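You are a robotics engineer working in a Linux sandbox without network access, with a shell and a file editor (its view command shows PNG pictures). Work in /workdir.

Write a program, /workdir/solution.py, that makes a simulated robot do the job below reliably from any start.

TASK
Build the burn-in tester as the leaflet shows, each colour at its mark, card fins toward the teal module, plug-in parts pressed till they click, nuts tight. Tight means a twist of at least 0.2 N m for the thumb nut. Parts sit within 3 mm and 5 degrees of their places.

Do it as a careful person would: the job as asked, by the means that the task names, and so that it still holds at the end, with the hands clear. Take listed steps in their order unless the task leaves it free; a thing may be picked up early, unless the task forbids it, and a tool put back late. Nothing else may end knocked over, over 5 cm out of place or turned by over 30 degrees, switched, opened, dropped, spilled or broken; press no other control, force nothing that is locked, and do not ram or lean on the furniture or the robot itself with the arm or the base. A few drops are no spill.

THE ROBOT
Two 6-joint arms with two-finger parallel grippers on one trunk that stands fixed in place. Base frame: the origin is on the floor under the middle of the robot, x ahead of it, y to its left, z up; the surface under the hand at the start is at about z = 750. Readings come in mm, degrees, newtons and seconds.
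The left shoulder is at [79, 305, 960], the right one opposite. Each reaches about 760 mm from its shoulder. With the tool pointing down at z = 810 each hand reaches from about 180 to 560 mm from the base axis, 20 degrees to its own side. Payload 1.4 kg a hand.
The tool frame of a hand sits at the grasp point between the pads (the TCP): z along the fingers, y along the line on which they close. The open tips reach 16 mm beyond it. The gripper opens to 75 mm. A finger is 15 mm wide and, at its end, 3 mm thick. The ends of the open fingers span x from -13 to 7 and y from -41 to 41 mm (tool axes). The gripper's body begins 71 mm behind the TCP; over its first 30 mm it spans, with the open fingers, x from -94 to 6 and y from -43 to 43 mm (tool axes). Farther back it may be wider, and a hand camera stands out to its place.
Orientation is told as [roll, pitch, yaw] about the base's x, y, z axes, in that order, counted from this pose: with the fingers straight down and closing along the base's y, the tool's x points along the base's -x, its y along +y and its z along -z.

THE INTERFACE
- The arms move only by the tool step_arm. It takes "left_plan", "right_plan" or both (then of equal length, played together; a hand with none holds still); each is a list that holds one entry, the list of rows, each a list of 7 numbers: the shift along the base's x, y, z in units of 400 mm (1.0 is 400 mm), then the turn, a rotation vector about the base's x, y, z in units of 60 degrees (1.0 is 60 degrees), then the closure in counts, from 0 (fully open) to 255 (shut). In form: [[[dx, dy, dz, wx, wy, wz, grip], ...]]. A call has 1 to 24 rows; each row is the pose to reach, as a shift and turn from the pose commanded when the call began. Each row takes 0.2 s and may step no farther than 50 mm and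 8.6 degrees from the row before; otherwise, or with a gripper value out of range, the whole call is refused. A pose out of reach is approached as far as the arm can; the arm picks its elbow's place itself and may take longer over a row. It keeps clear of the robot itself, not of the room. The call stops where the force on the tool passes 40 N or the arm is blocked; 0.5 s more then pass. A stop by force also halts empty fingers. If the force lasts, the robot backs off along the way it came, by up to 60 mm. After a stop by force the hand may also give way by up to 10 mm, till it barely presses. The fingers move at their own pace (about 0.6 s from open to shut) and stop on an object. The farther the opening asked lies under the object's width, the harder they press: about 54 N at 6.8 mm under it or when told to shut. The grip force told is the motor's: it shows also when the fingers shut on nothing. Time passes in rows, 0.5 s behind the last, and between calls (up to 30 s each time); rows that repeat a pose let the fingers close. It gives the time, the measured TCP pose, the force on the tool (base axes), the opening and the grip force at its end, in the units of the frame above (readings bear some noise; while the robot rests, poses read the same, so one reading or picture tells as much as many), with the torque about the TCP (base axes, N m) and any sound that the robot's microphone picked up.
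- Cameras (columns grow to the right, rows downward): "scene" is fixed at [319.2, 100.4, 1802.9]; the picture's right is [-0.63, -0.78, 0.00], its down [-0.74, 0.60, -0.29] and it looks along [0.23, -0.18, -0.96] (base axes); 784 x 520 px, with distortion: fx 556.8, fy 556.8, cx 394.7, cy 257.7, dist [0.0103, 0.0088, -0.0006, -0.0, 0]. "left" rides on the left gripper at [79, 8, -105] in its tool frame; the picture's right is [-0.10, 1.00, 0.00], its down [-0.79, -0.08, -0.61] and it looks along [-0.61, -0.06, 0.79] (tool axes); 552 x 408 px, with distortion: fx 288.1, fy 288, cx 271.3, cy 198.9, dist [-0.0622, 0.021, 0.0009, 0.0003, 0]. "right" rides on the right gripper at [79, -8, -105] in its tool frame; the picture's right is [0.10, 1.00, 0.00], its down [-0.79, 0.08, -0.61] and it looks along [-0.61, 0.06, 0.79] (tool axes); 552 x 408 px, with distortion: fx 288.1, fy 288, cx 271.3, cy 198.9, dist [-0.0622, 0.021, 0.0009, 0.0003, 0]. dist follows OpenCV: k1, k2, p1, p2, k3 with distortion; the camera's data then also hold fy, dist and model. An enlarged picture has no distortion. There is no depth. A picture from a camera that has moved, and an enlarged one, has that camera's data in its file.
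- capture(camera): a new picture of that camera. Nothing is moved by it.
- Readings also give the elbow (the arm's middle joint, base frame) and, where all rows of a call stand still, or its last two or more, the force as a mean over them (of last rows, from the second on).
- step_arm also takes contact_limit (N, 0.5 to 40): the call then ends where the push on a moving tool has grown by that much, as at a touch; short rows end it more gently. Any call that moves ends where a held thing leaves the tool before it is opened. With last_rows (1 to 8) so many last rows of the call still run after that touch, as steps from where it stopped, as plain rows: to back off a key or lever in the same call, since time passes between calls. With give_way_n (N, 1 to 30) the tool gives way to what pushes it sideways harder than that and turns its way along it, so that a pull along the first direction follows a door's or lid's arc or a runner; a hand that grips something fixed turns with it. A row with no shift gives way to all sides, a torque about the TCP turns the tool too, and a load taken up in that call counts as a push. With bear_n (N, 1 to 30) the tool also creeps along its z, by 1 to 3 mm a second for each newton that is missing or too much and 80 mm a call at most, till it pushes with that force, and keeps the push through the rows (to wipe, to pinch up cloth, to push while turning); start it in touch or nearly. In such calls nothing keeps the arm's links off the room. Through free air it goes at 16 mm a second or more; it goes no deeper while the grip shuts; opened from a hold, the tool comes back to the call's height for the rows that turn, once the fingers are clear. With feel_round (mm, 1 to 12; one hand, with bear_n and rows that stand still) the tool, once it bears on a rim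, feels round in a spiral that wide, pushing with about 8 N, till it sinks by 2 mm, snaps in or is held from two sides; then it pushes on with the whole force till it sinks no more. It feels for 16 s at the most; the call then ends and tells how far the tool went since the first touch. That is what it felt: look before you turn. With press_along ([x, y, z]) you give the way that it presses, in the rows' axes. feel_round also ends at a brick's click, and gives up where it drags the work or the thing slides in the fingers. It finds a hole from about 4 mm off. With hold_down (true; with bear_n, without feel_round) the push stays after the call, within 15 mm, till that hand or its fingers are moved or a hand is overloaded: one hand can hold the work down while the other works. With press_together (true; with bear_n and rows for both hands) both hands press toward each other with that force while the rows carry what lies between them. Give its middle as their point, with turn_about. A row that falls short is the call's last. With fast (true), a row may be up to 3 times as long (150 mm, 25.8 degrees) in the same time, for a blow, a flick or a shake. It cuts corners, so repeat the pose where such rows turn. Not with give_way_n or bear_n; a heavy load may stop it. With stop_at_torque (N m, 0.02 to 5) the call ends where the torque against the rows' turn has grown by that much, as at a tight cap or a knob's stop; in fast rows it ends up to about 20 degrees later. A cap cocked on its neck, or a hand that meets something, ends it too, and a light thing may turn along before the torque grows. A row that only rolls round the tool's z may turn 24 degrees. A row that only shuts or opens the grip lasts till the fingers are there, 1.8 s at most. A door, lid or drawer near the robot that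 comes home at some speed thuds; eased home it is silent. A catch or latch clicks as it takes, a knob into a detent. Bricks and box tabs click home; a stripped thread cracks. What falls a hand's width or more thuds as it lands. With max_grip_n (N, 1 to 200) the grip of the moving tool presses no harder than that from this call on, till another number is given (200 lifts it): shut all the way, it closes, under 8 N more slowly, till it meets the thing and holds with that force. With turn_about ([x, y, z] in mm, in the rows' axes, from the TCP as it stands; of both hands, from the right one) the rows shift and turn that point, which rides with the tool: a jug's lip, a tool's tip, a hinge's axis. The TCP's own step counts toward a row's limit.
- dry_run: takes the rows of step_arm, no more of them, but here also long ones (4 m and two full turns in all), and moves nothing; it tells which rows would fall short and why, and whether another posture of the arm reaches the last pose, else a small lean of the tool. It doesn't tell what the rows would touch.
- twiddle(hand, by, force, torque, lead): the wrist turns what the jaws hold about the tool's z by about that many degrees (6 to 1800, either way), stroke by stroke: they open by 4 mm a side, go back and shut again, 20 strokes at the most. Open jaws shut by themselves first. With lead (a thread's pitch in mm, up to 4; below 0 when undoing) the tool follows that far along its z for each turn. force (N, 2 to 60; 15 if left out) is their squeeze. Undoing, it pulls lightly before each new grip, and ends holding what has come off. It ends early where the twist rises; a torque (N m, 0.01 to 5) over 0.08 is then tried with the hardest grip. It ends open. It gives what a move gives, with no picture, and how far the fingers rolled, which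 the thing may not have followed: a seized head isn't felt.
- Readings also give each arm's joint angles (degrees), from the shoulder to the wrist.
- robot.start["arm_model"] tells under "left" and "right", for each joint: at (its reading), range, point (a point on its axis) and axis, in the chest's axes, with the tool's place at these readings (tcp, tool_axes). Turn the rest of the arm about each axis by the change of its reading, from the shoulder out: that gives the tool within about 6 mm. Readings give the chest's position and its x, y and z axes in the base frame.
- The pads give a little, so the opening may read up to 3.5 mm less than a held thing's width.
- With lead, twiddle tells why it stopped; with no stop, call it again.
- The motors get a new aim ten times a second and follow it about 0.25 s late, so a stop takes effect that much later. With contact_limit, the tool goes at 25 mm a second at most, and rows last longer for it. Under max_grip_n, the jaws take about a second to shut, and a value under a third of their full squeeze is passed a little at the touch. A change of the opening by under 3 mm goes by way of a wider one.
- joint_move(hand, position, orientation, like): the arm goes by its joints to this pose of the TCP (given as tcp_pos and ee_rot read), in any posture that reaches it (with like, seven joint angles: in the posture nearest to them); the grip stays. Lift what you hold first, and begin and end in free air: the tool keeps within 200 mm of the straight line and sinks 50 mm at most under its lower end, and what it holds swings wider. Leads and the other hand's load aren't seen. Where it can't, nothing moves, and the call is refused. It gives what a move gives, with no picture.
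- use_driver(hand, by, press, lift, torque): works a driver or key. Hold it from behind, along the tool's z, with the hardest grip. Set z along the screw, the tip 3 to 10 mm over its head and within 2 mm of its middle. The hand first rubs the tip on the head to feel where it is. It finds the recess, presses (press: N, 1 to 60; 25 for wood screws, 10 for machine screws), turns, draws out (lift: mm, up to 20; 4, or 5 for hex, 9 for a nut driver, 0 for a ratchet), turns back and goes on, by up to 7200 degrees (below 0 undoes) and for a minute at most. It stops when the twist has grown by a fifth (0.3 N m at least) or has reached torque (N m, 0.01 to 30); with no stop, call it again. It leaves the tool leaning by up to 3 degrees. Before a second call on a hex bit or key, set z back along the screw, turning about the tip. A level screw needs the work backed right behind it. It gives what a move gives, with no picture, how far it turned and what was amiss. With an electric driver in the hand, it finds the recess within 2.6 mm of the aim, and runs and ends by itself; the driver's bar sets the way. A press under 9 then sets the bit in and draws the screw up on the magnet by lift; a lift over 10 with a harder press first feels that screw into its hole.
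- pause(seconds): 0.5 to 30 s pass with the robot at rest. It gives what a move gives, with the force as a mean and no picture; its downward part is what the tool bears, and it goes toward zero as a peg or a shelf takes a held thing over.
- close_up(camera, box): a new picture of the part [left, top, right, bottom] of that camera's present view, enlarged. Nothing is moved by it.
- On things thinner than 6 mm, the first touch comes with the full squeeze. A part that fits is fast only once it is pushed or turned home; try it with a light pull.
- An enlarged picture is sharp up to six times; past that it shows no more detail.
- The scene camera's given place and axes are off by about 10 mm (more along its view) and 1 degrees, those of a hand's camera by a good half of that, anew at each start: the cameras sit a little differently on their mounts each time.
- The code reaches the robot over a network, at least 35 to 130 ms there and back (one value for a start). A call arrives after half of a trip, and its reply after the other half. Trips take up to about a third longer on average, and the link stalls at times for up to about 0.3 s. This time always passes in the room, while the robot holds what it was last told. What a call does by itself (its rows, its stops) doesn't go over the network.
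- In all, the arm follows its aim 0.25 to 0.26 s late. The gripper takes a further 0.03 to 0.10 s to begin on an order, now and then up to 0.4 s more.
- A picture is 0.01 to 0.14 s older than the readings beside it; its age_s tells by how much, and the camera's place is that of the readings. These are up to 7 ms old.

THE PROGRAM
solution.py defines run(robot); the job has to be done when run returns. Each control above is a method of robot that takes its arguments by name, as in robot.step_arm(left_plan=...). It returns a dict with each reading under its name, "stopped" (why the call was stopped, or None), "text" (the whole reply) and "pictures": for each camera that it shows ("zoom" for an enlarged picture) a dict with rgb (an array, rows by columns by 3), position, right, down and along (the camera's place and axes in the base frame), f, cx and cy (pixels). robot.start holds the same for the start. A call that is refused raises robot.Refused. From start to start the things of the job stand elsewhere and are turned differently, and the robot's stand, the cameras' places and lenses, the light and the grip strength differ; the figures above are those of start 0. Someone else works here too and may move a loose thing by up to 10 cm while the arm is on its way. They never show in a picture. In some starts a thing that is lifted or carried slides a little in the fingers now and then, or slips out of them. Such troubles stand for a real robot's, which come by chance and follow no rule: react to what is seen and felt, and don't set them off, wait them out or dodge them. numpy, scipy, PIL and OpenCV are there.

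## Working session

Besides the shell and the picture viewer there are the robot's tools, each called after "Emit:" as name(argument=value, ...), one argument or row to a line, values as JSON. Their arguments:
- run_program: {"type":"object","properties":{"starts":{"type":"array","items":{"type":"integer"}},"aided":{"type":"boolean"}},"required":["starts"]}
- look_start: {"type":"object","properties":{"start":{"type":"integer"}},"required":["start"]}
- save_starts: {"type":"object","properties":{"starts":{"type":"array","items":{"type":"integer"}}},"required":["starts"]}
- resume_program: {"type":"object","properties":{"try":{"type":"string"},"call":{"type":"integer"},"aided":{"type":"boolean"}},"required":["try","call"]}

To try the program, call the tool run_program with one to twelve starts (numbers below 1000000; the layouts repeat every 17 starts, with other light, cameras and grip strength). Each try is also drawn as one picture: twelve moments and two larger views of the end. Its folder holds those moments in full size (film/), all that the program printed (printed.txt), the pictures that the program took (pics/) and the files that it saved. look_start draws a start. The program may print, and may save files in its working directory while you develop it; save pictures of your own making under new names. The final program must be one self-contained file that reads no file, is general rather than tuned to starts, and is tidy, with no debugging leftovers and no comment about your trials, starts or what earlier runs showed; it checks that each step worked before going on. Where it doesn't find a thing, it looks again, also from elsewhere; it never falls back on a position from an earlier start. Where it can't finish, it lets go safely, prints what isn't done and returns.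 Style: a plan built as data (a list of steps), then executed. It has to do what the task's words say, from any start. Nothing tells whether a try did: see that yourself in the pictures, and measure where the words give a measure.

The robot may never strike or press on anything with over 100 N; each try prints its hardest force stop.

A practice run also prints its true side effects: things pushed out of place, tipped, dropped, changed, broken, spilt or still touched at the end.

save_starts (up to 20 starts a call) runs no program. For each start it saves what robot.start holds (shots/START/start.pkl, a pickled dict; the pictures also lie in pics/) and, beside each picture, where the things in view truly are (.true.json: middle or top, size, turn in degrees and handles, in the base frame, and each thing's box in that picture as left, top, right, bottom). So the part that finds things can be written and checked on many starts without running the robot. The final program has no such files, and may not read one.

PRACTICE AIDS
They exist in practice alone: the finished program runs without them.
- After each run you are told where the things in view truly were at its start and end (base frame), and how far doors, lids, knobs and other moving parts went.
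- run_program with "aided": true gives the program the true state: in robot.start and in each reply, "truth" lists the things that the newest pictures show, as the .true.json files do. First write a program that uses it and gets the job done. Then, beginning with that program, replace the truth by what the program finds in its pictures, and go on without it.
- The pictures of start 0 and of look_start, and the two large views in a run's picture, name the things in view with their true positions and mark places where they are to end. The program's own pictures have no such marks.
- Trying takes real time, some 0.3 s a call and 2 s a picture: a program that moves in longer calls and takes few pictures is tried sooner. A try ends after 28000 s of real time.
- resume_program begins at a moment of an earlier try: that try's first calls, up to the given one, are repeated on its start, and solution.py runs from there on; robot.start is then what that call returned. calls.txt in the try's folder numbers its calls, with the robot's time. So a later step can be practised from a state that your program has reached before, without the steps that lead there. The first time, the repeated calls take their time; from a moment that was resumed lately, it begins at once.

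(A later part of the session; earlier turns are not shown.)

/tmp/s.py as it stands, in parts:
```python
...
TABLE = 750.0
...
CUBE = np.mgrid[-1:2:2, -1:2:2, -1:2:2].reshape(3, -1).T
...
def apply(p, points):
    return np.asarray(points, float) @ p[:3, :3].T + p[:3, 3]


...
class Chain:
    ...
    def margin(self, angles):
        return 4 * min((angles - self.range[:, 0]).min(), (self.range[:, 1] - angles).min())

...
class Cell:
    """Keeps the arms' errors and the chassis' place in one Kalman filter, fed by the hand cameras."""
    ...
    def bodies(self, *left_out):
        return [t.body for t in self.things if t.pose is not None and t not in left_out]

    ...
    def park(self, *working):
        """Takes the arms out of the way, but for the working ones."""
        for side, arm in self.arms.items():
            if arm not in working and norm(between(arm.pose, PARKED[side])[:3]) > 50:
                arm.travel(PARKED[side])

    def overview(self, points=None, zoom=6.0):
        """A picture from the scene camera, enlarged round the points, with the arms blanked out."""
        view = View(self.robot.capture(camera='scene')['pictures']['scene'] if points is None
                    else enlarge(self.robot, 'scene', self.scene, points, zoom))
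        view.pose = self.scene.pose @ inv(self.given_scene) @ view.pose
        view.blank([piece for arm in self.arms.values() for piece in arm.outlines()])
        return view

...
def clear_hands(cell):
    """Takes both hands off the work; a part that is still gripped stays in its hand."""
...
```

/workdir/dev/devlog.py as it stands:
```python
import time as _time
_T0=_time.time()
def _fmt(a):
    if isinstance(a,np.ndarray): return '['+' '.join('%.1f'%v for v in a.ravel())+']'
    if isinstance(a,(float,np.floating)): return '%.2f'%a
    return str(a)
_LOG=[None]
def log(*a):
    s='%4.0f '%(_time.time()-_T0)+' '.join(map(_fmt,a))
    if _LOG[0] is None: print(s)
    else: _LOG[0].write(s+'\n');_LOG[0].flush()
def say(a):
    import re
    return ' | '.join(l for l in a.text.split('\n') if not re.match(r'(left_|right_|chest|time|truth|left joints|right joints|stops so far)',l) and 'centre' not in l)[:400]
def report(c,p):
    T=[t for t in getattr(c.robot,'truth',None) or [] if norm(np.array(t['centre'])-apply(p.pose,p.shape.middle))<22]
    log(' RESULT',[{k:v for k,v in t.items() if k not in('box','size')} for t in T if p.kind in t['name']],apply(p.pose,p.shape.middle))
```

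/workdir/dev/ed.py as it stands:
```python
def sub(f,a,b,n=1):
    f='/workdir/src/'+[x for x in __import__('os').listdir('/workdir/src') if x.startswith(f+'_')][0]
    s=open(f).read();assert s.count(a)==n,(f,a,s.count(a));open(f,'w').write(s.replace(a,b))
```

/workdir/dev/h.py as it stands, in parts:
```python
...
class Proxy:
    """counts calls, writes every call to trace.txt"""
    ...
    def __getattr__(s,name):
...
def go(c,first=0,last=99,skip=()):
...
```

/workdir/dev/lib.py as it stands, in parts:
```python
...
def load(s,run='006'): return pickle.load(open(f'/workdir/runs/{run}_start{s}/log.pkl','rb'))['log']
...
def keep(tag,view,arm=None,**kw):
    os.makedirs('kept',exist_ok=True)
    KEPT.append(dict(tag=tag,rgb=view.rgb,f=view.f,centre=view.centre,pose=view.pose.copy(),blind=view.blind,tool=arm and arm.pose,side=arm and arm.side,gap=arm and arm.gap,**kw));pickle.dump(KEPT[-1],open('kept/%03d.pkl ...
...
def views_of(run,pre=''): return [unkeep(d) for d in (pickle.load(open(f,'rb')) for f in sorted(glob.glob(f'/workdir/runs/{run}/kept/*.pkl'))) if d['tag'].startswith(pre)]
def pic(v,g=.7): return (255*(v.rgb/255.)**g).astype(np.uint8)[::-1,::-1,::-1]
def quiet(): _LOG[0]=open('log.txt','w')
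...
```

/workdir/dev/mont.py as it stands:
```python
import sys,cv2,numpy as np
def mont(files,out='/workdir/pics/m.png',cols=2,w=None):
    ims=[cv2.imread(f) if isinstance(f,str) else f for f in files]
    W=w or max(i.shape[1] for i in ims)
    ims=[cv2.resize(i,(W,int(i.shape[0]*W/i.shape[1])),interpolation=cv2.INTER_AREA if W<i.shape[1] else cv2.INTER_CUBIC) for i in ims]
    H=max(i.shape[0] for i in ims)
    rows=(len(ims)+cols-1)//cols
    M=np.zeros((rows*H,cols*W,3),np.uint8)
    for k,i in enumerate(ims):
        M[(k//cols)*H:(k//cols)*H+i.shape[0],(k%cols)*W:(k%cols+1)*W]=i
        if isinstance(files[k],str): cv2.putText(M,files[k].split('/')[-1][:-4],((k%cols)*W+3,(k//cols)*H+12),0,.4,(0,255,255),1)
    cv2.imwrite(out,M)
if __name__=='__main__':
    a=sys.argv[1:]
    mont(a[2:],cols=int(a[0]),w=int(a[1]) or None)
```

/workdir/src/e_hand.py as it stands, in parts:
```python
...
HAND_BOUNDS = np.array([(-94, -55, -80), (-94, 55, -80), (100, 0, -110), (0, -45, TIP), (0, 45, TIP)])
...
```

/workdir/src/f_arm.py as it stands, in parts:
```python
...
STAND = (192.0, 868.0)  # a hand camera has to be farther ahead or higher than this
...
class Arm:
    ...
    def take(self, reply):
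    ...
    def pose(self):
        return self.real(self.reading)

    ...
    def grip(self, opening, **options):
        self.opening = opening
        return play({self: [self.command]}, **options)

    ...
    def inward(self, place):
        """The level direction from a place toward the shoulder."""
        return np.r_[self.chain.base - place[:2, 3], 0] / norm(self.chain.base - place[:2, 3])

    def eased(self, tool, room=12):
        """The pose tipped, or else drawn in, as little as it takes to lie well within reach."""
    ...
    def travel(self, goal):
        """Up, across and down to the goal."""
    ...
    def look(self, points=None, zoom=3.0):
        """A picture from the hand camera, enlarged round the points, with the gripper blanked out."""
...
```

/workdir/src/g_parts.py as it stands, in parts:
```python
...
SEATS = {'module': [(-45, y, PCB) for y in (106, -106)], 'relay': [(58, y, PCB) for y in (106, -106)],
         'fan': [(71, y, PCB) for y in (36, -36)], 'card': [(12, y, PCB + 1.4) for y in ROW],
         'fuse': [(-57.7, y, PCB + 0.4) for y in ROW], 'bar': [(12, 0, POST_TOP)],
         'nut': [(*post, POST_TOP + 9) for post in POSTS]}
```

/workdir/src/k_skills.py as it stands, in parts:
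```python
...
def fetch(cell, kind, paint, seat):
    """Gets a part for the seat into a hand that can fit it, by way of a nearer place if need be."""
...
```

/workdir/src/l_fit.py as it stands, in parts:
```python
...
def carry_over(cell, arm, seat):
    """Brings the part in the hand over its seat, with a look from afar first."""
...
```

```bash
cd /workdir; grep -A22 "==  bar" runs/030_start28/log.txt | head -40 | cut -c1-170; grep -n -B6 -A2 "left the tool" runs/030_start28/trace.txt | cut -c1-330 | head -24;  grep -n -B5 -A1 "left the tool" runs/031_start40/trace.txt runs/031_start38/trace.txt -h | cut -c1-330; grep -c "left the tool" runs/*/trace.txt | grep -v ":0"; grep -h -o "heard[^|]*" runs/*/trace.txt | sort | uniq -c
```

```text
1527 ==  bar right 22 0 10.20
1529   miss right [-2.2 0.7 -0.9 0.1 0.3 -0.1] [2.0 -1.3 0.9 -0.2 -0.3 0.2]
1531 inspect bar right 0.99 237 [-0.9 2.4 -0.7 0.0 0.0 0.4]
1532   miss right [1.1 -0.8 1.5 0.1 0.1 0.1] [0.7 -0.9 0.4 -0.1 -0.1 0.1]
1533   miss right [-0.0 0.9 -0.6 -0.3 -0.0 -0.3] [1.3 -1.4 1.3 -0.1 -0.0 0.2]
1535   miss right [-0.3 0.9 -1.2 0.3 0.0 0.1] [1.3 -0.8 0.9 -0.2 -0.1 -0.0]
1535  at [0.3 -0.9 1.2 -0.3 -0.0 -0.1] [-1.2 -0.7 2.0]
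1535   miss right [-0.5 -0.4 0.1 -0.2 0.1 -0.1] [1.1 -0.3 0.2 -0.1 -0.0 0.1]
1536   miss right [-0.2 -0.0 -1.1 0.0 -0.0 -0.1] [0.8 -0.6 0.3 -0.2 0.0 -0.0]
1538  gripped [-2.2 -1.2 0.9 -0.2 0.4 -0.2] 21.30
1540  lifted 21.30
1542 TROUBLE fit bar 1 of 1 the right arm was stopped on its way
1546   resync [3.3 0.2 -1.0 0.2 -0.4 -0.2]
1550   miss right [-1.0 0.8 -0.4 0.5 -0.1 -0.2] [0.7 -0.6 -0.4 -0.2 -0.0 -0.1]
1559   locate chassis 0.57 0.69 0.86 454 [400.2 -39.4 -0.8 0.0 0.0 -3.2]
1565   locate card rack 1.03 0.95 0.89 24 [507.3 181.5 2.9 -0.7 -0.3 -17.6]
1568   locate fan tray 1.01 0.98 0.97 91 [684.0 159.8 -1.1 -0.4 -1.2 -22.3]
1571   locate fuse strip 0.76 0.76 0.64 183 [410.9 -265.6 -1.1 0.0 -0.0 14.0]
1575   locate bar rest 0.97 0.96 1.00 89 [649.8 -424.2 0.3 0.1 -0.1 7.7]
1578   locate bar 0.58 0.76 0.90 257 [396.1 -294.5 -0.9 0.0 -0.0 11.9]
1581   locate nut 0.96 0.97 0.92 71 [725.3 -276.1 -0.5 0.1 -0.1 -0.5]
1583   locate nut 0.95 0.92 0.91 70 [715.1 -334.0 -0.6 0.2 -0.0 -0.4]
1588 TROUBLE fit bar 1 of 1 no hand can bring a bar to its seat
568-568 step_arm {'right_plan': '2 rows to [0.9, -1.5, -9.2, 0.2, 0.1, 0.2, 125.8]'} -> t807.1 [359.9, -292.5, 785.7] [-3.4, -2.4, 107.7] F[5.1, 2.0, -1.5] T[0.0, 0.11, -0.06] g37.8/0.0 
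569-569 step_arm {'right_plan': '3 rows to [-0.2, 0.6, -20.1, -0.7, -0.1, -0.3, 125.8]'} -> t808.4 [360.3, -292.5, 766.1] [-3.3, -1.8, 107.3] F[-1.2, -0.7, 2.0] T[-0.02, 0.04, 0.03] g37.8/0.3 
570-570 step_arm {'right_plan': '2 rows to [0.8, 2.4, 3.4, 0.7, -0.0, 0.2, 125.8]'} -> t809.4 [360.5, -291.2, 768.8] [-3.5, -2.3, 107.5] F[0.7, 0.6, 1.7] T[0.0, 0.04, -0.01] g37.8/0.1 
571-571 step_arm {'right_plan': '1 rows to [-1.3, -1.8, -4.1, -0.6, 0.1, -0.2, 125.8]'} -> t810.3 [360.2, -291.6, 766.0] [-3.3, -2.1, 107.5] F[-4.3, -0.8, 4.0] T[0.07, 0.04, 0.05] g37.8/0.0 
572-572 step_arm {'right_plan': '1 rows to [0.0, 0.0, 0.0, 0.0, 0.0, 0.0, 255.0]', 'max_grip_n': 200} -> t811.3 [357.8, -292.9, 765.7] [-2.9, -2.0, 107.2] F[-1.4, 0.3, 4.4] T[0.03, 0.05, -0.01] g21.3/58.1 
573-573 step_arm {'right_plan': '5 rows to [1.6, -0.8, 33.3, -0.1, -0.4, -0.2, 255.0]'} -> t813.0 [356.7, -292.5, 791.9] [-2.5, -1.9, 107.1] F[3.3, -0.2, -3.1] T[0.01, 0.01, 0.01] g21.3/58.1 
574:574 step_arm {'right_plan': '14 rows to [40.8, 272.3, 90.6, 2.1, 3.3, -19.3, 255.0]'} -> t815.2 [391.0, -226.0, 886.4] [-2.6, -2.8, 100.9] F[5.6, 2.5, -0.3] T[0.06, -0.06, -0.08] g0.0/44.7 stopped in row 8 (right hand): the held thing left the tool; the commanded pose is now the measured one
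575-575 step_arm {'left_plan': '3 rows to [2.0, 0.9, 0.9, 0.4, -0.1, 0.1, 191.4]'} -> t816.4 [182.1, 394.5, 959.9] [-1.6, 3.5, 7.3] F[0.5, 1.0, -0.5] T[-0.04, 0.1, -0.05] g19.2/0.1 
576-576 step_arm {'right_plan': '3 rows to [0.7, -0.6, -0.4, -0.2, -0.0, -0.1, 255.0]'} -> t817.7 [390.7, -226.8, 886.3] [-2.5, -2.8, 100.9] F[1.1, -0.1, 0.0] T[-0.02, -0.06, -0.01] g0.0/44.2 
579-579 step_arm {'right_plan': '3 rows to [13.4, -7.3, -21.7, -0.7, -0.4, -0.4, 153.0]'} -> t828.7 [654.3, -336.7, 814.7] [-24.2, 0.6, 92.4] F[-14.0, -1.5, 0.0] T[0.05, -0.1, 0.08] g29.7/0.0 
580-580 step_arm {'right_plan': '2 rows to [0.2, -1.3, -10.2, -0.2, 0.3, -0.2, 153.0]'} -> t829.7 [654.3, -339.3, 804.1] [-23.8, 0.8, 92.2] F[-8.3, 0.0, 0.8] T[0.03, 0.0, -0.02] g29.7/0.0 
581-581 step_arm {'right_plan': '3 rows to [6.7, 5.2, -19.0, 0.3, -0.1, 0.2, 153.0]'} -> t830.9 [661.1, -337.7, 787.0] [-24.0, 0.8, 92.3] F[-4.7, -0.2, 1.8] T[-0.01, 0.09, 0.03] g29.7/0.2 
582-582 step_arm {'right_plan': '1 rows to [0.0, 0.0, 0.0, 0.0, 0.0, 0.0, 255.0]', 'max_grip_n': 200} -> t831.9 [663.2, -337.9, 787.7] [-24.5, 0.8, 92.2] F[-2.9, 0.8, 0.2] T[-0.02, 0.0, 0.0] g22.7/56.7 
583-583 step_arm {'right_plan': '5 rows to [1.9, -0.9, 36.6, -0.1, -0.8, -0.1, 255.0]'} -> t833.4 [659.7, -336.6, 812.0] [-23.7, 0.8, 92.3] F[-11.2, -0.8, -1.3] T[0.0, -0.1, 0.06] g0.0/44.0 
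584:584 step_arm {'right_plan': '4 rows to [-70.1, 3.8, -2.7, -0.0, 0.0, -0.2, 255.0]'} -> t834.3 [659.6, -337.0, 814.1] [-24.2, 0.8, 92.3] F[-8.8, 0.1, -0.5] T[-0.02, -0.07, 0.0] g0.0/44.2 stopped in row 2 (right hand): the held thing left the tool; the commanded pose is now the measured one
585-585 step_arm {'left_plan': '3 rows to [2.2, 1.1, 0.7, 0.4, -0.1, 0.1, 191.4]'} -> t835.5 [204.7, 406.3, 959.4] [0.9, -1.1, 8.7] F[-0.4, 0.1, 0.0] T[-0.02, 0.02, -0.02] g19.0/0.1 
--
546-546 step_arm {'right_plan': '2 rows to [2.4, 0.2, -10.4, 0.1, 0.1, -0.3, 153.0]'} -> t789.4 [650.5, -303.1, 793.3] [-22.6, -4.4, 83.6] F[1.4, 1.1, 1.6] T[0.05, 0.11, 0.06] g30.3/0.0 
547-547 step_arm {'right_plan': '3 rows to [6.9, -1.5, -17.5, -0.4, -0.1, 0.3, 153.0]'} -> t790.7 [658.0, -305.2, 778.1] [-22.9, -4.5, 83.6] F[7.4, 1.6, -0.5] T[-0.02, 0.1, -0.08] g30.3/0.0 
548-548 step_arm {'right_plan': '1 rows to [0.0, 0.0, 0.0, 0.0, 0.0, 0.0, 255.0]', 'max_grip_n': 200} -> t791.7 [658.2, -305.2, 777.7] [-22.7, -4.4, 83.6] F[3.0, 0.5, 1.0] T[0.01, 0.1, -0.04] g22.8/58.0 
549-549 step_arm {'right_plan': '5 rows to [1.0, -1.4, 35.8, 0.2, -0.2, -0.1, 255.0]'} -> t793.4 [652.7, -306.0, 798.7] [-21.2, -4.1, 83.6] F[2.7, 0.6, -2.1] T[-0.02, 0.01, -0.02] g22.8/58.3 
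550-550 step_arm {'right_plan': '4 rows to [-70.7, 3.9, -2.6, -0.1, 0.1, -0.2, 255.0]'} -> t794.9 [586.9, -306.6, 804.2] [-22.2, -4.5, 83.4] F[10.4, -0.6, -2.1] T[-0.06, 0.12, 0.01] g0.0/41.5 
551:551 step_arm {'left_plan': '3 rows to [1.8, 0.9, 1.0, 0.3, -0.1, 0.1, 191.4]'} -> t795.7 [203.0, 405.5, 961.3] [1.5, -2.0, 10.9] F[-0.1, -0.6, -0.6] T[-0.01, 0.0, 0.03] g19.1/0.1 stopped in row 1 (right hand): the held thing left the tool; the commanded pose is now the measured one
552-552 step_arm {'right_plan': '3 rows to [-0.9, -1.9, -2.7, 0.2, 0.5, 0.1, 255.0]'} -> t796.9 [585.5, -308.9, 802.1] [-21.7, -4.3, 83.5] F[-2.8, -0.5, 0.1] T[0.01, -0.03, -0.03] g0.0/41.7 
runs/029_start18/trace.txt:1
runs/029_start19/trace.txt:2
runs/030_start28/trace.txt:1
runs/030_start35/trace.txt:1
runs/031_start38/trace.txt:1
runs/031_start40/trace.txt:1
runs/031_start42/trace.txt:2
runs/031_start47/trace.txt:1
    446 heard: snap
      5 heard: snap 
      2 heard: thud 
```

```bash
cd /workdir; for r in 029_start19 030_start35 031_start42 031_start47; do echo "--- $r"; grep -B2 "left the tool" runs/$r/trace.txt | cut -c1-260; done; grep -h "heard: thud" runs/*/trace.txt | cut -c1-260;  grep -H TROUBLE runs/031_start4[1-8]/log.txt
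```

```text
--- 029_start19
637 step_arm {'right_plan': '11 rows to [0.0, -2.7, 1.6, 0.3, -4.8, 167.1, 255.0]', 'fast': True, 'max_grip_n': 14, 'stop_at_torque': 0.2} -> t995.5 [404.1, -106.4, 856.6] [0.5, 0.3, -65.2] F[4.7, 1.6, 0.0] T[-0.02, -0.03, 0.19] g24.1/10.5 
638 step_arm {'right_plan': '11 rows to [-0.0, 2.7, -1.6, -0.3, 4.8, -167.1, 136.0]', 'fast': True} -> t998.7 [402.2, -101.4, 855.4] [-0.6, -2.0, 126.3] F[8.0, 4.2, -0.4] T[-0.02, 0.07, 0.06] g35.1/0.1 
639 step_arm {'right_plan': '11 rows to [0.0, -2.7, 1.6, 0.3, -4.8, 167.1, 255.0]', 'fast': True, 'max_grip_n': 14, 'stop_at_torque': 0.2} -> t1001.9 [415.9, -91.6, 856.4] [1.2, -5.6, 47.4] F[7.6, 4.5, 0.7] T[0.02, 0.03, -0.05] g5.5/0.1 stopped in row 7 (right
--
663 step_arm {'right_plan': '2 rows to [-3.9, -1.2, 0.6, -0.5, 0.7, 0.1, 136.0]'} -> t1035.1 [403.6, -104.5, 860.0] [-0.7, -1.7, 125.6] F[2.7, 0.6, 0.4] T[-0.03, 0.03, 0.0] g35.0/0.0 
664 step_arm {'right_plan': '1 rows to [0.4, -1.3, -4.2, -0.1, 0.1, -0.2, 136.0]'} -> t1036.0 [403.1, -105.9, 856.1] [-0.4, -1.7, 125.5] F[-0.2, -0.7, 1.8] T[-0.04, 0.03, 0.01] g35.0/0.0 
665 step_arm {'right_plan': '11 rows to [1.0, 0.3, 5.8, 1.0, -4.8, 167.6, 255.0]', 'fast': True, 'max_grip_n': 14, 'stop_at_torque': 0.2} -> t1040.2 [421.1, -105.3, 857.5] [2.3, -3.9, 1.9] F[1.6, 1.1, 0.0] T[-0.09, -0.08, -0.07] g6.8/0.0 stopped in row 8 (righ
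--- 030_start35
648 step_arm {'right_plan': '2 rows to [-1.5, 0.8, -0.0, 0.0, -0.0, 2.2, 255.0]'} -> t1001.2 [425.9, -89.7, 860.5] [5.0, -4.3, -9.2] F[-3.7, -0.2, -0.2] T[0.0, -0.06, 0.05] g22.9/49.7 
649 step_arm {'right_plan': '8 rows to [-17.7, -1.4, 10.6, -10.5, -10.3, 130.9, 136.0]', 'fast': True} -> t1003.6 [413.6, -94.8, 870.1] [-5.9, -2.9, 121.6] F[1.1, 1.1, -0.5] T[-0.02, -0.03, -0.07] g34.9/0.0 
650 step_arm {'right_plan': '24 rows to [9.9, -0.2, 0.5, 11.1, 12.7, -147.0, 255.0]', 'fast': False, 'max_grip_n': 18, 'stop_at_torque': 0.17} -> t1005.5 [414.3, -94.2, 871.7] [-6.3, -2.9, 122.0] F[-5.4, -4.2, -0.4] T[0.12, 0.0, 0.06] g12.7/0.1 stopped in row 
--- 031_start42
666 step_arm {'right_plan': '11 rows to [4.2, -3.5, -2.9, -6.1, -1.3, 167.1, 255.0]', 'fast': True, 'max_grip_n': 18, 'stop_at_torque': 0.17} -> t1112.6 [416.0, 4.3, 857.2] [2.3, -2.3, -55.8] F[4.2, 3.9, 0.7] T[-0.03, -0.07, 0.05] g23.6/14.4 
667 step_arm {'right_plan': '11 rows to [-4.2, 3.5, 2.9, 6.1, 1.3, -167.1, 136.0]', 'fast': True} -> t1116.1 [410.6, 6.9, 859.0] [-0.8, -0.2, 136.6] F[7.4, 9.6, -0.4] T[-0.12, 0.03, -0.05] g35.0/0.9 
668 step_arm {'right_plan': '11 rows to [4.2, -3.5, -2.9, -6.1, -1.3, 167.1, 255.0]', 'fast': True, 'max_grip_n': 18, 'stop_at_torque': 0.17} -> t1119.7 [415.1, 24.3, 858.3] [-1.3, -5.2, 86.0] F[7.0, 8.2, 0.8] T[-0.06, 0.03, 0.04] g0.0/14.8 stopped in row 5 (r
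--
705 step_arm {'right_plan': '2 rows to [0.2, -0.1, -0.0, 0.0, -0.0, -0.6, 255.0]'} -> t1233.6 [415.3, 7.1, 858.0] [-1.2, -2.2, 32.5] F[3.4, 2.6, 0.3] T[-0.1, 0.03, 0.05] g22.8/48.8 
706 step_arm {'right_plan': '7 rows to [-4.2, 0.6, 3.9, -2.6, 0.3, 104.8, 136.0]', 'fast': True} -> t1237.0 [409.8, 7.4, 857.9] [-1.1, -0.4, 136.7] F[-4.8, -4.7, -0.6] T[0.06, -0.03, -0.02] g35.0/0.5 
707 step_arm {'right_plan': '24 rows to [3.3, -3.1, -2.9, 4.1, 0.1, -147.9, 255.0]', 'fast': False, 'max_grip_n': 18, 'stop_at_torque': 0.17} -> t1240.5 [403.3, 22.8, 856.8] [-0.5, -4.2, 101.3] F[1.1, 2.3, -0.3] T[0.07, 0.03, -0.02] g0.0/39.4 stopped in row 9 
--- 031_start47
606 step_arm {'right_plan': '1 rows to [0.0, 0.0, 0.0, 0.0, 0.0, 0.0, 255.0]', 'max_grip_n': 200} -> t951.5 [718.0, -147.5, 763.5] [-0.3, -48.3, 13.1] F[0.6, -0.1, 1.3] T[-0.04, 0.01, -0.04] g24.6/51.4 
607 step_arm {'right_plan': '5 rows to [3.4, -0.4, 36.6, 0.3, -0.9, -0.1, 255.0]'} -> t953.1 [715.9, -149.0, 785.9] [-0.3, -47.6, 13.0] F[-12.1, -3.4, 0.3] T[0.01, -0.13, -0.04] g24.6/50.8 
608 step_arm {'right_plan': '19 rows to [-350.1, -166.7, -15.3, -0.2, 0.8, 1.7, 255.0]'} -> t955.8 [563.6, -251.7, 882.7] [-1.3, -49.5, 14.6] F[-5.3, -0.5, -0.3] T[-0.03, 0.0, 0.05] g0.0/39.4 heard: thud | stopped in row 11 (right hand): the held thing left th
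242 step_arm {'left_plan': '16 rows to [-131.2, -331.5, 90.9, -4.7, -3.9, -2.8, 255.0]'} -> t359.7 [440.9, -52.2, 933.2] [-6.7, -29.4, 5.4] F[-0.6, 0.6, -0.6] T[-0.01, -0.03, 0.03] g0.0/35.0 heard: thud | stopped in row 16 (left hand): the held thing left the 
608 step_arm {'right_plan': '19 rows to [-350.1, -166.7, -15.3, -0.2, 0.8, 1.7, 255.0]'} -> t955.8 [563.6, -251.7, 882.7] [-1.3, -49.5, 14.6] F[-5.3, -0.5, -0.3] T[-0.03, 0.0, 0.05] g0.0/39.4 heard: thud | stopped in row 11 (right hand): the held thing left th
runs/031_start42/log.txt:2066 TROUBLE tighten nut 1 of 2 the fingers missed the nut
runs/031_start42/log.txt:2379 TROUBLE tighten nut 1 of 2 the fingers missed the nut
runs/031_start43/log.txt:1925 TROUBLE tighten nut 1 of 2 the chassis is not where it was
runs/031_start45/log.txt: 363 TROUBLE fit module 2 of 2 the teal module has moved
runs/031_start45/log.txt:2338 TROUBLE tighten nut 1 of 2 the fingers missed the nut
runs/031_start47/log.txt:1763 TROUBLE fit nut 1 of 2 the right arm was stopped on its way
```

```bash
cd /workdir
cat dev/ed.py; python -c "
import json;d=json.load(open('/workdir/shots/3/pics/000_scene.true.json'));d=d if isinstance(d,list) else d.get('things',d);print(d[0]);print(d[5])"; grep -h RESULT runs/030_start24/log.txt | head -2
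cat > dev/e.py <<'E'
from ed import sub
sub('f','''STRIDE = 38.0
''','''SILL = (245.0, 105.0)  # nearer than this, a hand has to keep so far from the wall, where a window sill stands out
STRIDE = 38.0
''')
sub('f','''        aside = min(joints[2:, 1].min() - 50, apply(tool, HAND_BOUNDS)[:, 1].min()) - self.wall
        return min(room, self.chain.margin(angles), 2 * (lens[[0, 2]] - STAND).max(), aside)
''','''        hand = apply(tool, HAND_BOUNDS)[:, :2] - (0, self.wall)
        aside = min(joints[2:, 1].min() - 50 - self.wall, hand[:, 1].min(), (hand - SILL).max(1).min())
        return min(room, self.chain.margin(angles), 2 * (lens[[0, 2]] - STAND).max(), aside)
''')
E
dev/py /workdir/dev/e.py
cat >> dev/h.py <<'E'
class Dropper(Proxy):
    """practice only: opens the fingers for a moment after so many rows"""
    side=None
    def step_arm(s,**kw):
        k=s.side and s.side+'_plan'
        if k in kw:
            rows=[list(r) for r in kw[k][0]]
            if s.rows<len(rows):
                i=s.rows;rows=rows[:i+3]+[list(rows[min(i+2,len(rows)-1)]) for _ in range(4)];rows=rows[:24]
                for r in rows[i:i+2]: r[6]=s.open
                s.side=None;log('DROP at row',i);r=dict(Proxy.__getattr__(s,'step_arm')(**{**kw,k:[rows]}))
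                s.cell.arms[k[:-5]].take(r);r['stopped']='the held thing left the tool';return r
            s.rows-=len(rows)
        return Proxy.__getattr__(s,'step_arm')(**kw)
def arm_drop(c,arm,rows): r=c.robot;r.cell=c;r.side=arm.side;r.rows=rows;r.open=255*(1-min(75,arm.gap+9)/75)
E
cat > solution.py <<'E'
import sys;sys.path.insert(0,'/workdir/dev')
from h import *
def run(robot):
    quiet();c=Cell(Dropper(robot));go(c,0,4)
    rng=np.random.default_rng(int(robot.start['right_tcp_pos'][0]*10))
    for kind,i in [('fan',0),('card',1),('fuse',0),('relay',0),('module',1),('nut',0),('fan',1),('relay',1),('module',0),('card',3),('fuse',1),('nut',1)]:
        seat=pose(SEATS[kind][i])
        try:
            arm=fetch(c,kind,c.marks[kind][i] if kind in c.marks else None,seat);part=arm.held
            arm_drop(c,arm,int(rng.integers(0,11)))
            try: carry_over(c,arm,seat)
            except Trouble as t: log('ok',t)
            at=arm.pose@arm.in_hand;c.robot.side=None;arm.held=None;arm.barred=[];c.things.remove(part);arm.grip(60)
            info=dict(name=part.name,kind=kind,paint=part.paint,at=at,others=c.bodies())
            arm.travel(arm.eased(pose((*(at[:2,3]+20*arm.inward(at)[:2]),TABLE+130),arm.pose[:3,:3])))
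            keep('hand',arm.look(),arm,truth=c.robot.truth,**info)
            c.park();keep('dropped',c.overview(),truth=c.robot.truth,**info)
            keep('near',c.overview(at[:3,3]*(1,1,0)+Z*TABLE+CUBE*(70,70,1)),**info)
        except (Trouble,robot.Refused) as t:
            log('TROUBLE',kind,t)
            for a in c.arms.values(): a.held=None
            clear_hands(c)
E
```

```text
def sub(f,a,b,n=1):
    f='/workdir/src/'+[x for x in __import__('os').listdir('/workdir/src') if x.startswith(f+'_')][0]
    s=open(f).read();assert s.count(a)==n,(f,a,s.count(a));open(f,'w').write(s.replace(a,b))
{'name': 'retaining bar', 'centre': [653.0, -340.0, 766.0], 'size': [180.0, 22.0, 9.0], 'yaw': -87.0, 'tilt': 0, 'foot_top_z': [762.0, 771.0], 'box': [387, 189, 452, 244]}
{'name': 'power module', 'centre': [582.0, -343.0, 763.0], 'size': [30.0, 52.0, 26.0], 'yaw': -82.0, 'tilt': 0, 'foot_top_z': [750.0, 775.0], 'box': [432, 219, 463, 246]}
 331  RESULT [{'name': 'network module', 'centre': [349.0, -138.0, 776.0], 'yaw': -91.0, 'tilt': 1, 'foot_top_z': [763.0, 789.0]}] [351.6 -144.8 776.4]
 388  RESULT [{'name': 'power module', 'centre': [350.0, 74.0, 776.0], 'yaw': -90.0, 'tilt': 0, 'foot_top_z': [763.0, 789.0]}] [356.0 68.6 776.4]
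```

Emit:
run_program(
  starts=[18,19,21,22,25,28],
  aided=true,
)

```text
start 18: the program ran to its end; ended at 468 s after 291 calls; force stops 0; side effects: none; picture: runs/032_start18/film.png
truly, at the start (base frame, mm): retaining bar middle [644.0, -331.0, 766.0], turned -100.0 degrees; fan cartridge middle [572.0, 279.0, 784.0], turned -86.0 degrees; fan cartridge middle [579.0, 183.0, 784.0], turned -86.0 degrees; plug-in relay middle [466.0, -262.0, 767.0], turned -115.0 degrees; plug-in relay middle [597.0, -463.0, 767.0], turned -89.0 degrees; power module middle [573.0, -285.0, 763.0], turned -95.0 degrees; network module middle [567.0, -225.0, 763.0], turned -88.0 degrees; red computer card middle [435.0, 204.0, 786.0], turned -94.0 degrees; yellow computer card middle [430.0, 140.0, 786.0], turned -94.0 degrees; green computer card middle [439.0, 268.0, 786.0], turned -94.0 degrees; white computer card middle [432.0, 172.0, 786.0], turned -94.0 degrees; orange computer card middle [437.0, 236.0, 786.0], turned -94.0 degrees; purple blade fuse middle [395.0, -208.0, 764.0], turned -104.0 degrees; orange blade fuse middle [404.0, -173.0, 764.0], turned -104.0 degrees; orange blade fuse middle [386.0, -243.0, 764.0], turned -104.0 degrees; purple blade fuse middle [369.0, -313.0, 764.0], turned -104.0 degrees
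truly, at the end (base frame, mm): retaining bar middle [644.0, -331.0, 766.0], turned -100.0 degrees; fan cartridge middle [617.0, 252.0, 760.0], turned -82.0 degrees; fan cartridge middle [576.0, 77.0, 757.0], turned -81.0 degrees; plug-in relay middle [759.0, -113.0, 760.0], turned 169.0 degrees; plug-in relay middle [782.0, -457.0, 760.0], turned -101.0 degrees; power module middle [545.0, -178.0, 765.0], turned 36.0 degrees; network module middle [563.0, -226.0, 763.0], turned -87.0 degrees; red computer card middle [435.0, 204.0, 786.0], turned -94.0 degrees; yellow computer card middle [430.0, 139.0, 786.0], turned -94.0 degrees; green computer card middle [439.0, 268.0, 786.0], turned -94.0 degrees; white computer card middle [433.0, 171.0, 786.0], turned -94.0 degrees; orange computer card middle [437.0, 236.0, 786.0], turned -94.0 degrees; purple blade fuse middle [376.0, -230.0, 759.0], turned -35.0 degrees; orange blade fuse middle [404.0, -185.0, 764.0], turned -103.0 degrees; orange blade fuse middle [394.0, -103.0, 765.0], turned -158.0 degrees; purple blade fuse middle [375.0, -326.0, 764.0], turned -102.0 degrees
done

start 19: the program ran to its end; ended at 455 s after 285 calls; force stops 0; side effects: none; picture: runs/032_start19/film.png
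truly, at the start (base frame, mm): retaining bar middle [645.0, -339.0, 766.0], turned -100.0 degrees; fan cartridge middle [625.0, 235.0, 784.0], turned -57.0 degrees; fan cartridge middle [677.0, 154.0, 784.0], turned -57.0 degrees; plug-in relay middle [520.0, -374.0, 767.0], turned -67.0 degrees; plug-in relay middle [498.0, -297.0, 767.0], turned -82.0 degrees; power module middle [561.0, -308.0, 763.0], turned -87.0 degrees; network module middle [577.0, -222.0, 763.0], turned -90.0 degrees; red computer card middle [411.0, 201.0, 786.0], turned -95.0 degrees; yellow computer card middle [405.0, 138.0, 786.0], turned -95.0 degrees; green computer card middle [417.0, 265.0, 786.0], turned -95.0 degrees; white computer card middle [408.0, 169.0, 786.0], turned -95.0 degrees; orange computer card middle [414.0, 233.0, 786.0], turned -95.0 degrees; purple blade fuse middle [421.0, -207.0, 764.0], turned -89.0 degrees; orange blade fuse middle [421.0, -171.0, 764.0], turned -89.0 degrees; orange blade fuse middle [422.0, -243.0, 764.0], turned -89.0 degrees; purple blade fuse middle [422.0, -315.0, 764.0], turned -89.0 degrees
truly, at the end (base frame, mm): retaining bar middle [645.0, -339.0, 766.0], turned -100.0 degrees; fan cartridge middle [623.0, 234.0, 784.0], turned -56.0 degrees; fan cartridge middle [499.0, 96.0, 765.0], turned 176.0 degrees; plug-in relay middle [519.0, -375.0, 767.0], turned -69.0 degrees; plug-in relay middle [497.0, -296.0, 767.0], turned -83.0 degrees; power module middle [545.0, -320.0, 763.0], turned -101.0 degrees; network module middle [471.0, -223.0, 765.0], turned -66.0 degrees; red computer card middle [411.0, 201.0, 786.0], turned -96.0 degrees; yellow computer card middle [400.0, 110.0, 769.0], turned 166.0 degrees; green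 computer card middle [417.0, 265.0, 786.0], turned -96.0 degrees; white computer card middle [406.0, 169.0, 786.0], turned -96.0 degrees; orange computer card middle [414.0, 233.0, 786.0], turned -96.0 degrees; purple blade fuse middle [562.0, -33.0, 759.0], turned -162.0 degrees; orange blade fuse middle [425.0, -183.0, 764.0], turned -90.0 degrees; orange blade fuse middle [333.0, -42.0, 773.0], turned -92.0 degrees; purple blade fuse middle [425.0, -327.0, 764.0], turned -90.0 degrees
done

start 21: the program ran to its end; ended at 463 s after 296 calls; force stops 0; side effects: none; picture: runs/032_start21/film.png
truly, at the start (base frame, mm): retaining bar middle [660.0, -299.0, 766.0], turned -94.0 degrees; fan cartridge middle [625.0, 302.0, 784.0], turned -90.0 degrees; fan cartridge middle [626.0, 206.0, 784.0], turned -90.0 degrees; plug-in relay middle [563.0, -361.0, 767.0], turned -119.0 degrees; plug-in relay middle [546.0, -426.0, 767.0], turned -118.0 degrees; power module middle [558.0, -288.0, 763.0], turned -83.0 degrees; network module middle [557.0, -223.0, 763.0], turned -86.0 degrees; red computer card middle [484.0, 206.0, 786.0], turned -82.0 degrees; yellow computer card middle [493.0, 142.0, 786.0], turned -82.0 degrees; green computer card middle [475.0, 269.0, 786.0], turned -82.0 degrees; white computer card middle [488.0, 174.0, 786.0], turned -82.0 degrees; orange computer card middle [479.0, 237.0, 786.0], turned -82.0 degrees; purple blade fuse middle [392.0, -205.0, 764.0], turned -102.0 degrees; orange blade fuse middle [399.0, -170.0, 764.0], turned -102.0 degrees; orange blade fuse middle [384.0, -240.0, 764.0], turned -102.0 degrees; purple blade fuse middle [369.0, -311.0, 764.0], turned -102.0 degrees
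truly, at the end (base frame, mm): retaining bar middle [660.0, -299.0, 766.0], turned -94.0 degrees; fan cartridge middle [582.0, 202.0, 765.0], turned -88.0 degrees; fan cartridge middle [646.0, 205.0, 767.0], turned -89.0 degrees; plug-in relay middle [613.0, -162.0, 760.0], turned -142.0 degrees; plug-in relay middle [421.0, -353.0, 764.0], turned -50.0 degrees; power module middle [566.0, -172.0, 763.0], turned 88.0 degrees; network module middle [550.0, -200.0, 765.0], turned -104.0 degrees; red computer card middle [484.0, 205.0, 786.0], turned -82.0 degrees; yellow computer card middle [492.0, 141.0, 786.0], turned -82.0 degrees; green computer card middle [475.0, 268.0, 786.0], turned -82.0 degrees; white computer card middle [423.0, -12.0, 784.0], turned 0.0 degrees; orange computer card middle [480.0, 236.0, 786.0], turned -82.0 degrees; purple blade fuse middle [329.0, -109.0, 765.0], turned -94.0 degrees; orange blade fuse middle [399.0, -179.0, 764.0], turned -102.0 degrees; orange blade fuse middle [357.0, -127.0, 767.0], turned -26.0 degrees; purple blade fuse middle [369.0, -320.0, 764.0], turned -101.0 degrees
done

start 22: the program ran to its end; ended at 445 s after 297 calls; force stops 0; side effects: none; picture: runs/032_start22/film.png
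truly, at the start (base frame, mm): retaining bar middle [644.0, -344.0, 766.0], turned -93.0 degrees; fan cartridge middle [566.0, 256.0, 784.0], turned -60.0 degrees; fan cartridge middle [613.0, 172.0, 784.0], turned -60.0 degrees; plug-in relay middle [563.0, -358.0, 767.0], turned -92.0 degrees; plug-in relay middle [553.0, -451.0, 767.0], turned -50.0 degrees; power module middle [568.0, -285.0, 763.0], turned -89.0 degrees; network module middle [557.0, -220.0, 763.0], turned -94.0 degrees; red computer card middle [407.0, 193.0, 786.0], turned -124.0 degrees; yellow computer card middle [372.0, 140.0, 786.0], turned -124.0 degrees; green computer card middle [443.0, 247.0, 786.0], turned -124.0 degrees; white computer card middle [390.0, 167.0, 786.0], turned -124.0 degrees; orange computer card middle [425.0, 220.0, 786.0], turned -124.0 degrees; purple blade fuse middle [368.0, -256.0, 764.0], turned -65.0 degrees; orange blade fuse middle [353.0, -223.0, 764.0], turned -65.0 degrees; orange blade fuse middle [383.0, -288.0, 764.0], turned -65.0 degrees; purple blade fuse middle [413.0, -354.0, 764.0], turned -65.0 degrees
truly, at the end (base frame, mm): retaining bar middle [644.0, -344.0, 766.0], turned -93.0 degrees; fan cartridge middle [533.0, 52.0, 757.0], turned -88.0 degrees; fan cartridge middle [610.0, 174.0, 784.0], turned -60.0 degrees; plug-in relay middle [522.0, -163.0, 760.0], turned -68.0 degrees; plug-in relay middle [433.0, -206.0, 767.0], turned -77.0 degrees; power module middle [564.0, -283.0, 763.0], turned -89.0 degrees; network module middle [572.0, -233.0, 765.0], turned -96.0 degrees; red computer card middle [407.0, 193.0, 786.0], turned -124.0 degrees; yellow computer card middle [350.0, 60.0, 776.0], turned 152.0 degrees; green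 computer card middle [443.0, 246.0, 786.0], turned -124.0 degrees; white computer card middle [397.0, 79.0, 775.0], turned 161.0 degrees; orange computer card middle [425.0, 220.0, 786.0], turned -124.0 degrees; purple blade fuse middle [361.0, -258.0, 760.0], turned -63.0 degrees; orange blade fuse middle [371.0, -208.0, 754.0], turned -38.0 degrees; orange blade fuse middle [387.0, -287.0, 764.0], turned -63.0 degrees; purple blade fuse middle [420.0, -352.0, 764.0], turned -63.0 degrees
done

start 25: the program ran to its end; ended at 438 s after 280 calls; force stops 0; side effects: none; picture: runs/032_start25/film.png
truly, at the start (base frame, mm): retaining bar middle [636.0, -362.0, 766.0], turned -88.0 degrees; fan cartridge middle [645.0, 189.0, 784.0], turned -105.0 degrees; fan cartridge middle [620.0, 96.0, 784.0], turned -105.0 degrees; plug-in relay middle [563.0, -420.0, 767.0], turned -98.0 degrees; plug-in relay middle [574.0, -499.0, 767.0], turned -116.0 degrees; power module middle [570.0, -336.0, 763.0], turned -86.0 degrees; network module middle [561.0, -277.0, 763.0], turned -98.0 degrees; red computer card middle [500.0, 182.0, 786.0], turned -68.0 degrees; yellow computer card middle [524.0, 123.0, 786.0], turned -68.0 degrees; green computer card middle [475.0, 241.0, 786.0], turned -68.0 degrees; white computer card middle [512.0, 153.0, 786.0], turned -68.0 degrees; orange computer card middle [488.0, 212.0, 786.0], turned -68.0 degrees; purple blade fuse middle [483.0, -316.0, 764.0], turned -84.0 degrees; orange blade fuse middle [479.0, -281.0, 764.0], turned -84.0 degrees; orange blade fuse middle [487.0, -352.0, 764.0], turned -84.0 degrees; purple blade fuse middle [495.0, -424.0, 764.0], turned -84.0 degrees
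truly, at the end (base frame, mm): retaining bar middle [636.0, -362.0, 766.0], turned -88.0 degrees; fan cartridge middle [642.0, 191.0, 784.0], turned -104.0 degrees; fan cartridge middle [625.0, 96.0, 785.0], turned -104.0 degrees; plug-in relay middle [591.0, -379.0, 760.0], turned 44.0 degrees; plug-in relay middle [539.0, -481.0, 760.0], turned -122.0 degrees; power module middle [590.0, -171.0, 763.0], turned -90.0 degrees; network module middle [463.0, -159.0, 780.0], turned 88.0 degrees; red computer card middle [500.0, 181.0, 786.0], turned -68.0 degrees; yellow computer card middle [592.0, 74.0, 779.0], turned -28.0 degrees; green computer card middle [476.0, 240.0, 786.0], turned -68.0 degrees; white computer card middle [531.0, 95.0, 782.0], turned 114.0 degrees; orange computer card middle [488.0, 211.0, 786.0], turned -68.0 degrees; purple blade fuse middle [477.0, -317.0, 765.0], turned -84.0 degrees; orange blade fuse middle [400.0, -218.0, 753.0], turned -85.0 degrees; orange blade fuse middle [487.0, -352.0, 764.0], turned -84.0 degrees; purple blade fuse middle [495.0, -424.0, 764.0], turned -84.0 degrees
done

start 28: the program ran to its end; ended at 485 s after 294 calls; force stops 0; side effects: none; picture: runs/032_start28/film.png
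truly, at the start (base frame, mm): retaining bar middle [655.0, -404.0, 766.0], turned -81.0 degrees; fan cartridge middle [691.0, 224.0, 784.0], turned -110.0 degrees; fan cartridge middle [658.0, 134.0, 784.0], turned -110.0 degrees; plug-in relay middle [579.0, -401.0, 767.0], turned -77.0 degrees; plug-in relay middle [522.0, -491.0, 767.0], turned -99.0 degrees; power module middle [645.0, -278.0, 763.0], turned -88.0 degrees; network module middle [568.0, -265.0, 763.0], turned -83.0 degrees; red computer card middle [495.0, 191.0, 786.0], turned -106.0 degrees; yellow computer card middle [477.0, 129.0, 786.0], turned -106.0 degrees; green computer card middle [512.0, 253.0, 786.0], turned -106.0 degrees; white computer card middle [486.0, 160.0, 786.0], turned -106.0 degrees; orange computer card middle [503.0, 222.0, 786.0], turned -106.0 degrees; purple blade fuse middle [435.0, -200.0, 764.0], turned -89.0 degrees; orange blade fuse middle [435.0, -164.0, 764.0], turned -89.0 degrees; orange blade fuse middle [435.0, -236.0, 764.0], turned -89.0 degrees; purple blade fuse middle [436.0, -308.0, 764.0], turned -89.0 degrees
truly, at the end (base frame, mm): retaining bar middle [655.0, -404.0, 766.0], turned -81.0 degrees; fan cartridge middle [643.0, 241.0, 760.0], turned -114.0 degrees; fan cartridge middle [583.0, 8.0, 780.0], turned 89.0 degrees; plug-in relay middle [532.0, -164.0, 760.0], turned -84.0 degrees; plug-in relay middle [525.0, -338.0, 767.0], turned -95.0 degrees; power module middle [605.0, -197.0, 765.0], turned -90.0 degrees; network module middle [470.0, -173.0, 763.0], turned -86.0 degrees; red computer card middle [494.0, 191.0, 786.0], turned -106.0 degrees; yellow computer card middle [409.0, 92.0, 769.0], turned -139.0 degrees; green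 computer card middle [512.0, 253.0, 786.0], turned -106.0 degrees; white computer card middle [261.0, -37.0, 754.0], turned 126.0 degrees; orange computer card middle [503.0, 222.0, 786.0], turned -106.0 degrees; purple blade fuse middle [523.0, -77.0, 753.0], turned 77.0 degrees; orange blade fuse middle [398.0, -182.0, 764.0], turned -77.0 degrees; orange blade fuse middle [430.0, -187.0, 753.0], turned 102.0 degrees; purple blade fuse middle [432.0, -322.0, 764.0], turned -76.0 degrees
done
```

```bash
cd /workdir; cat > dev/e.py <<'E'
from lib import *
ims=[]
for r in (18,19,21,22,25,28):
    for k,v in enumerate(views_of(f'032_start{r}','near')):
        im=pic(v);h,w=im.shape[:2];im=np.ascontiguousarray(im[:,(w-h)//2:(w+h)//2]);cv2.putText(im,f"{r}.{k} {v.d['name']}",(5,40),0,1.3,(0,0,255),3);ims.append(im)
print(len(ims))
mont(ims,cols=10,w=190)
E
dev/py /workdir/dev/e.py; grep -h TROUBLE runs/032*/log.txt
```

```text
68
 443 TROUBLE nut the nut has moved
 598 TROUBLE nut the nut is not where it was
 342 TROUBLE nut the fingers missed the nut
 574 TROUBLE nut the nut slipped out of the fingers
```

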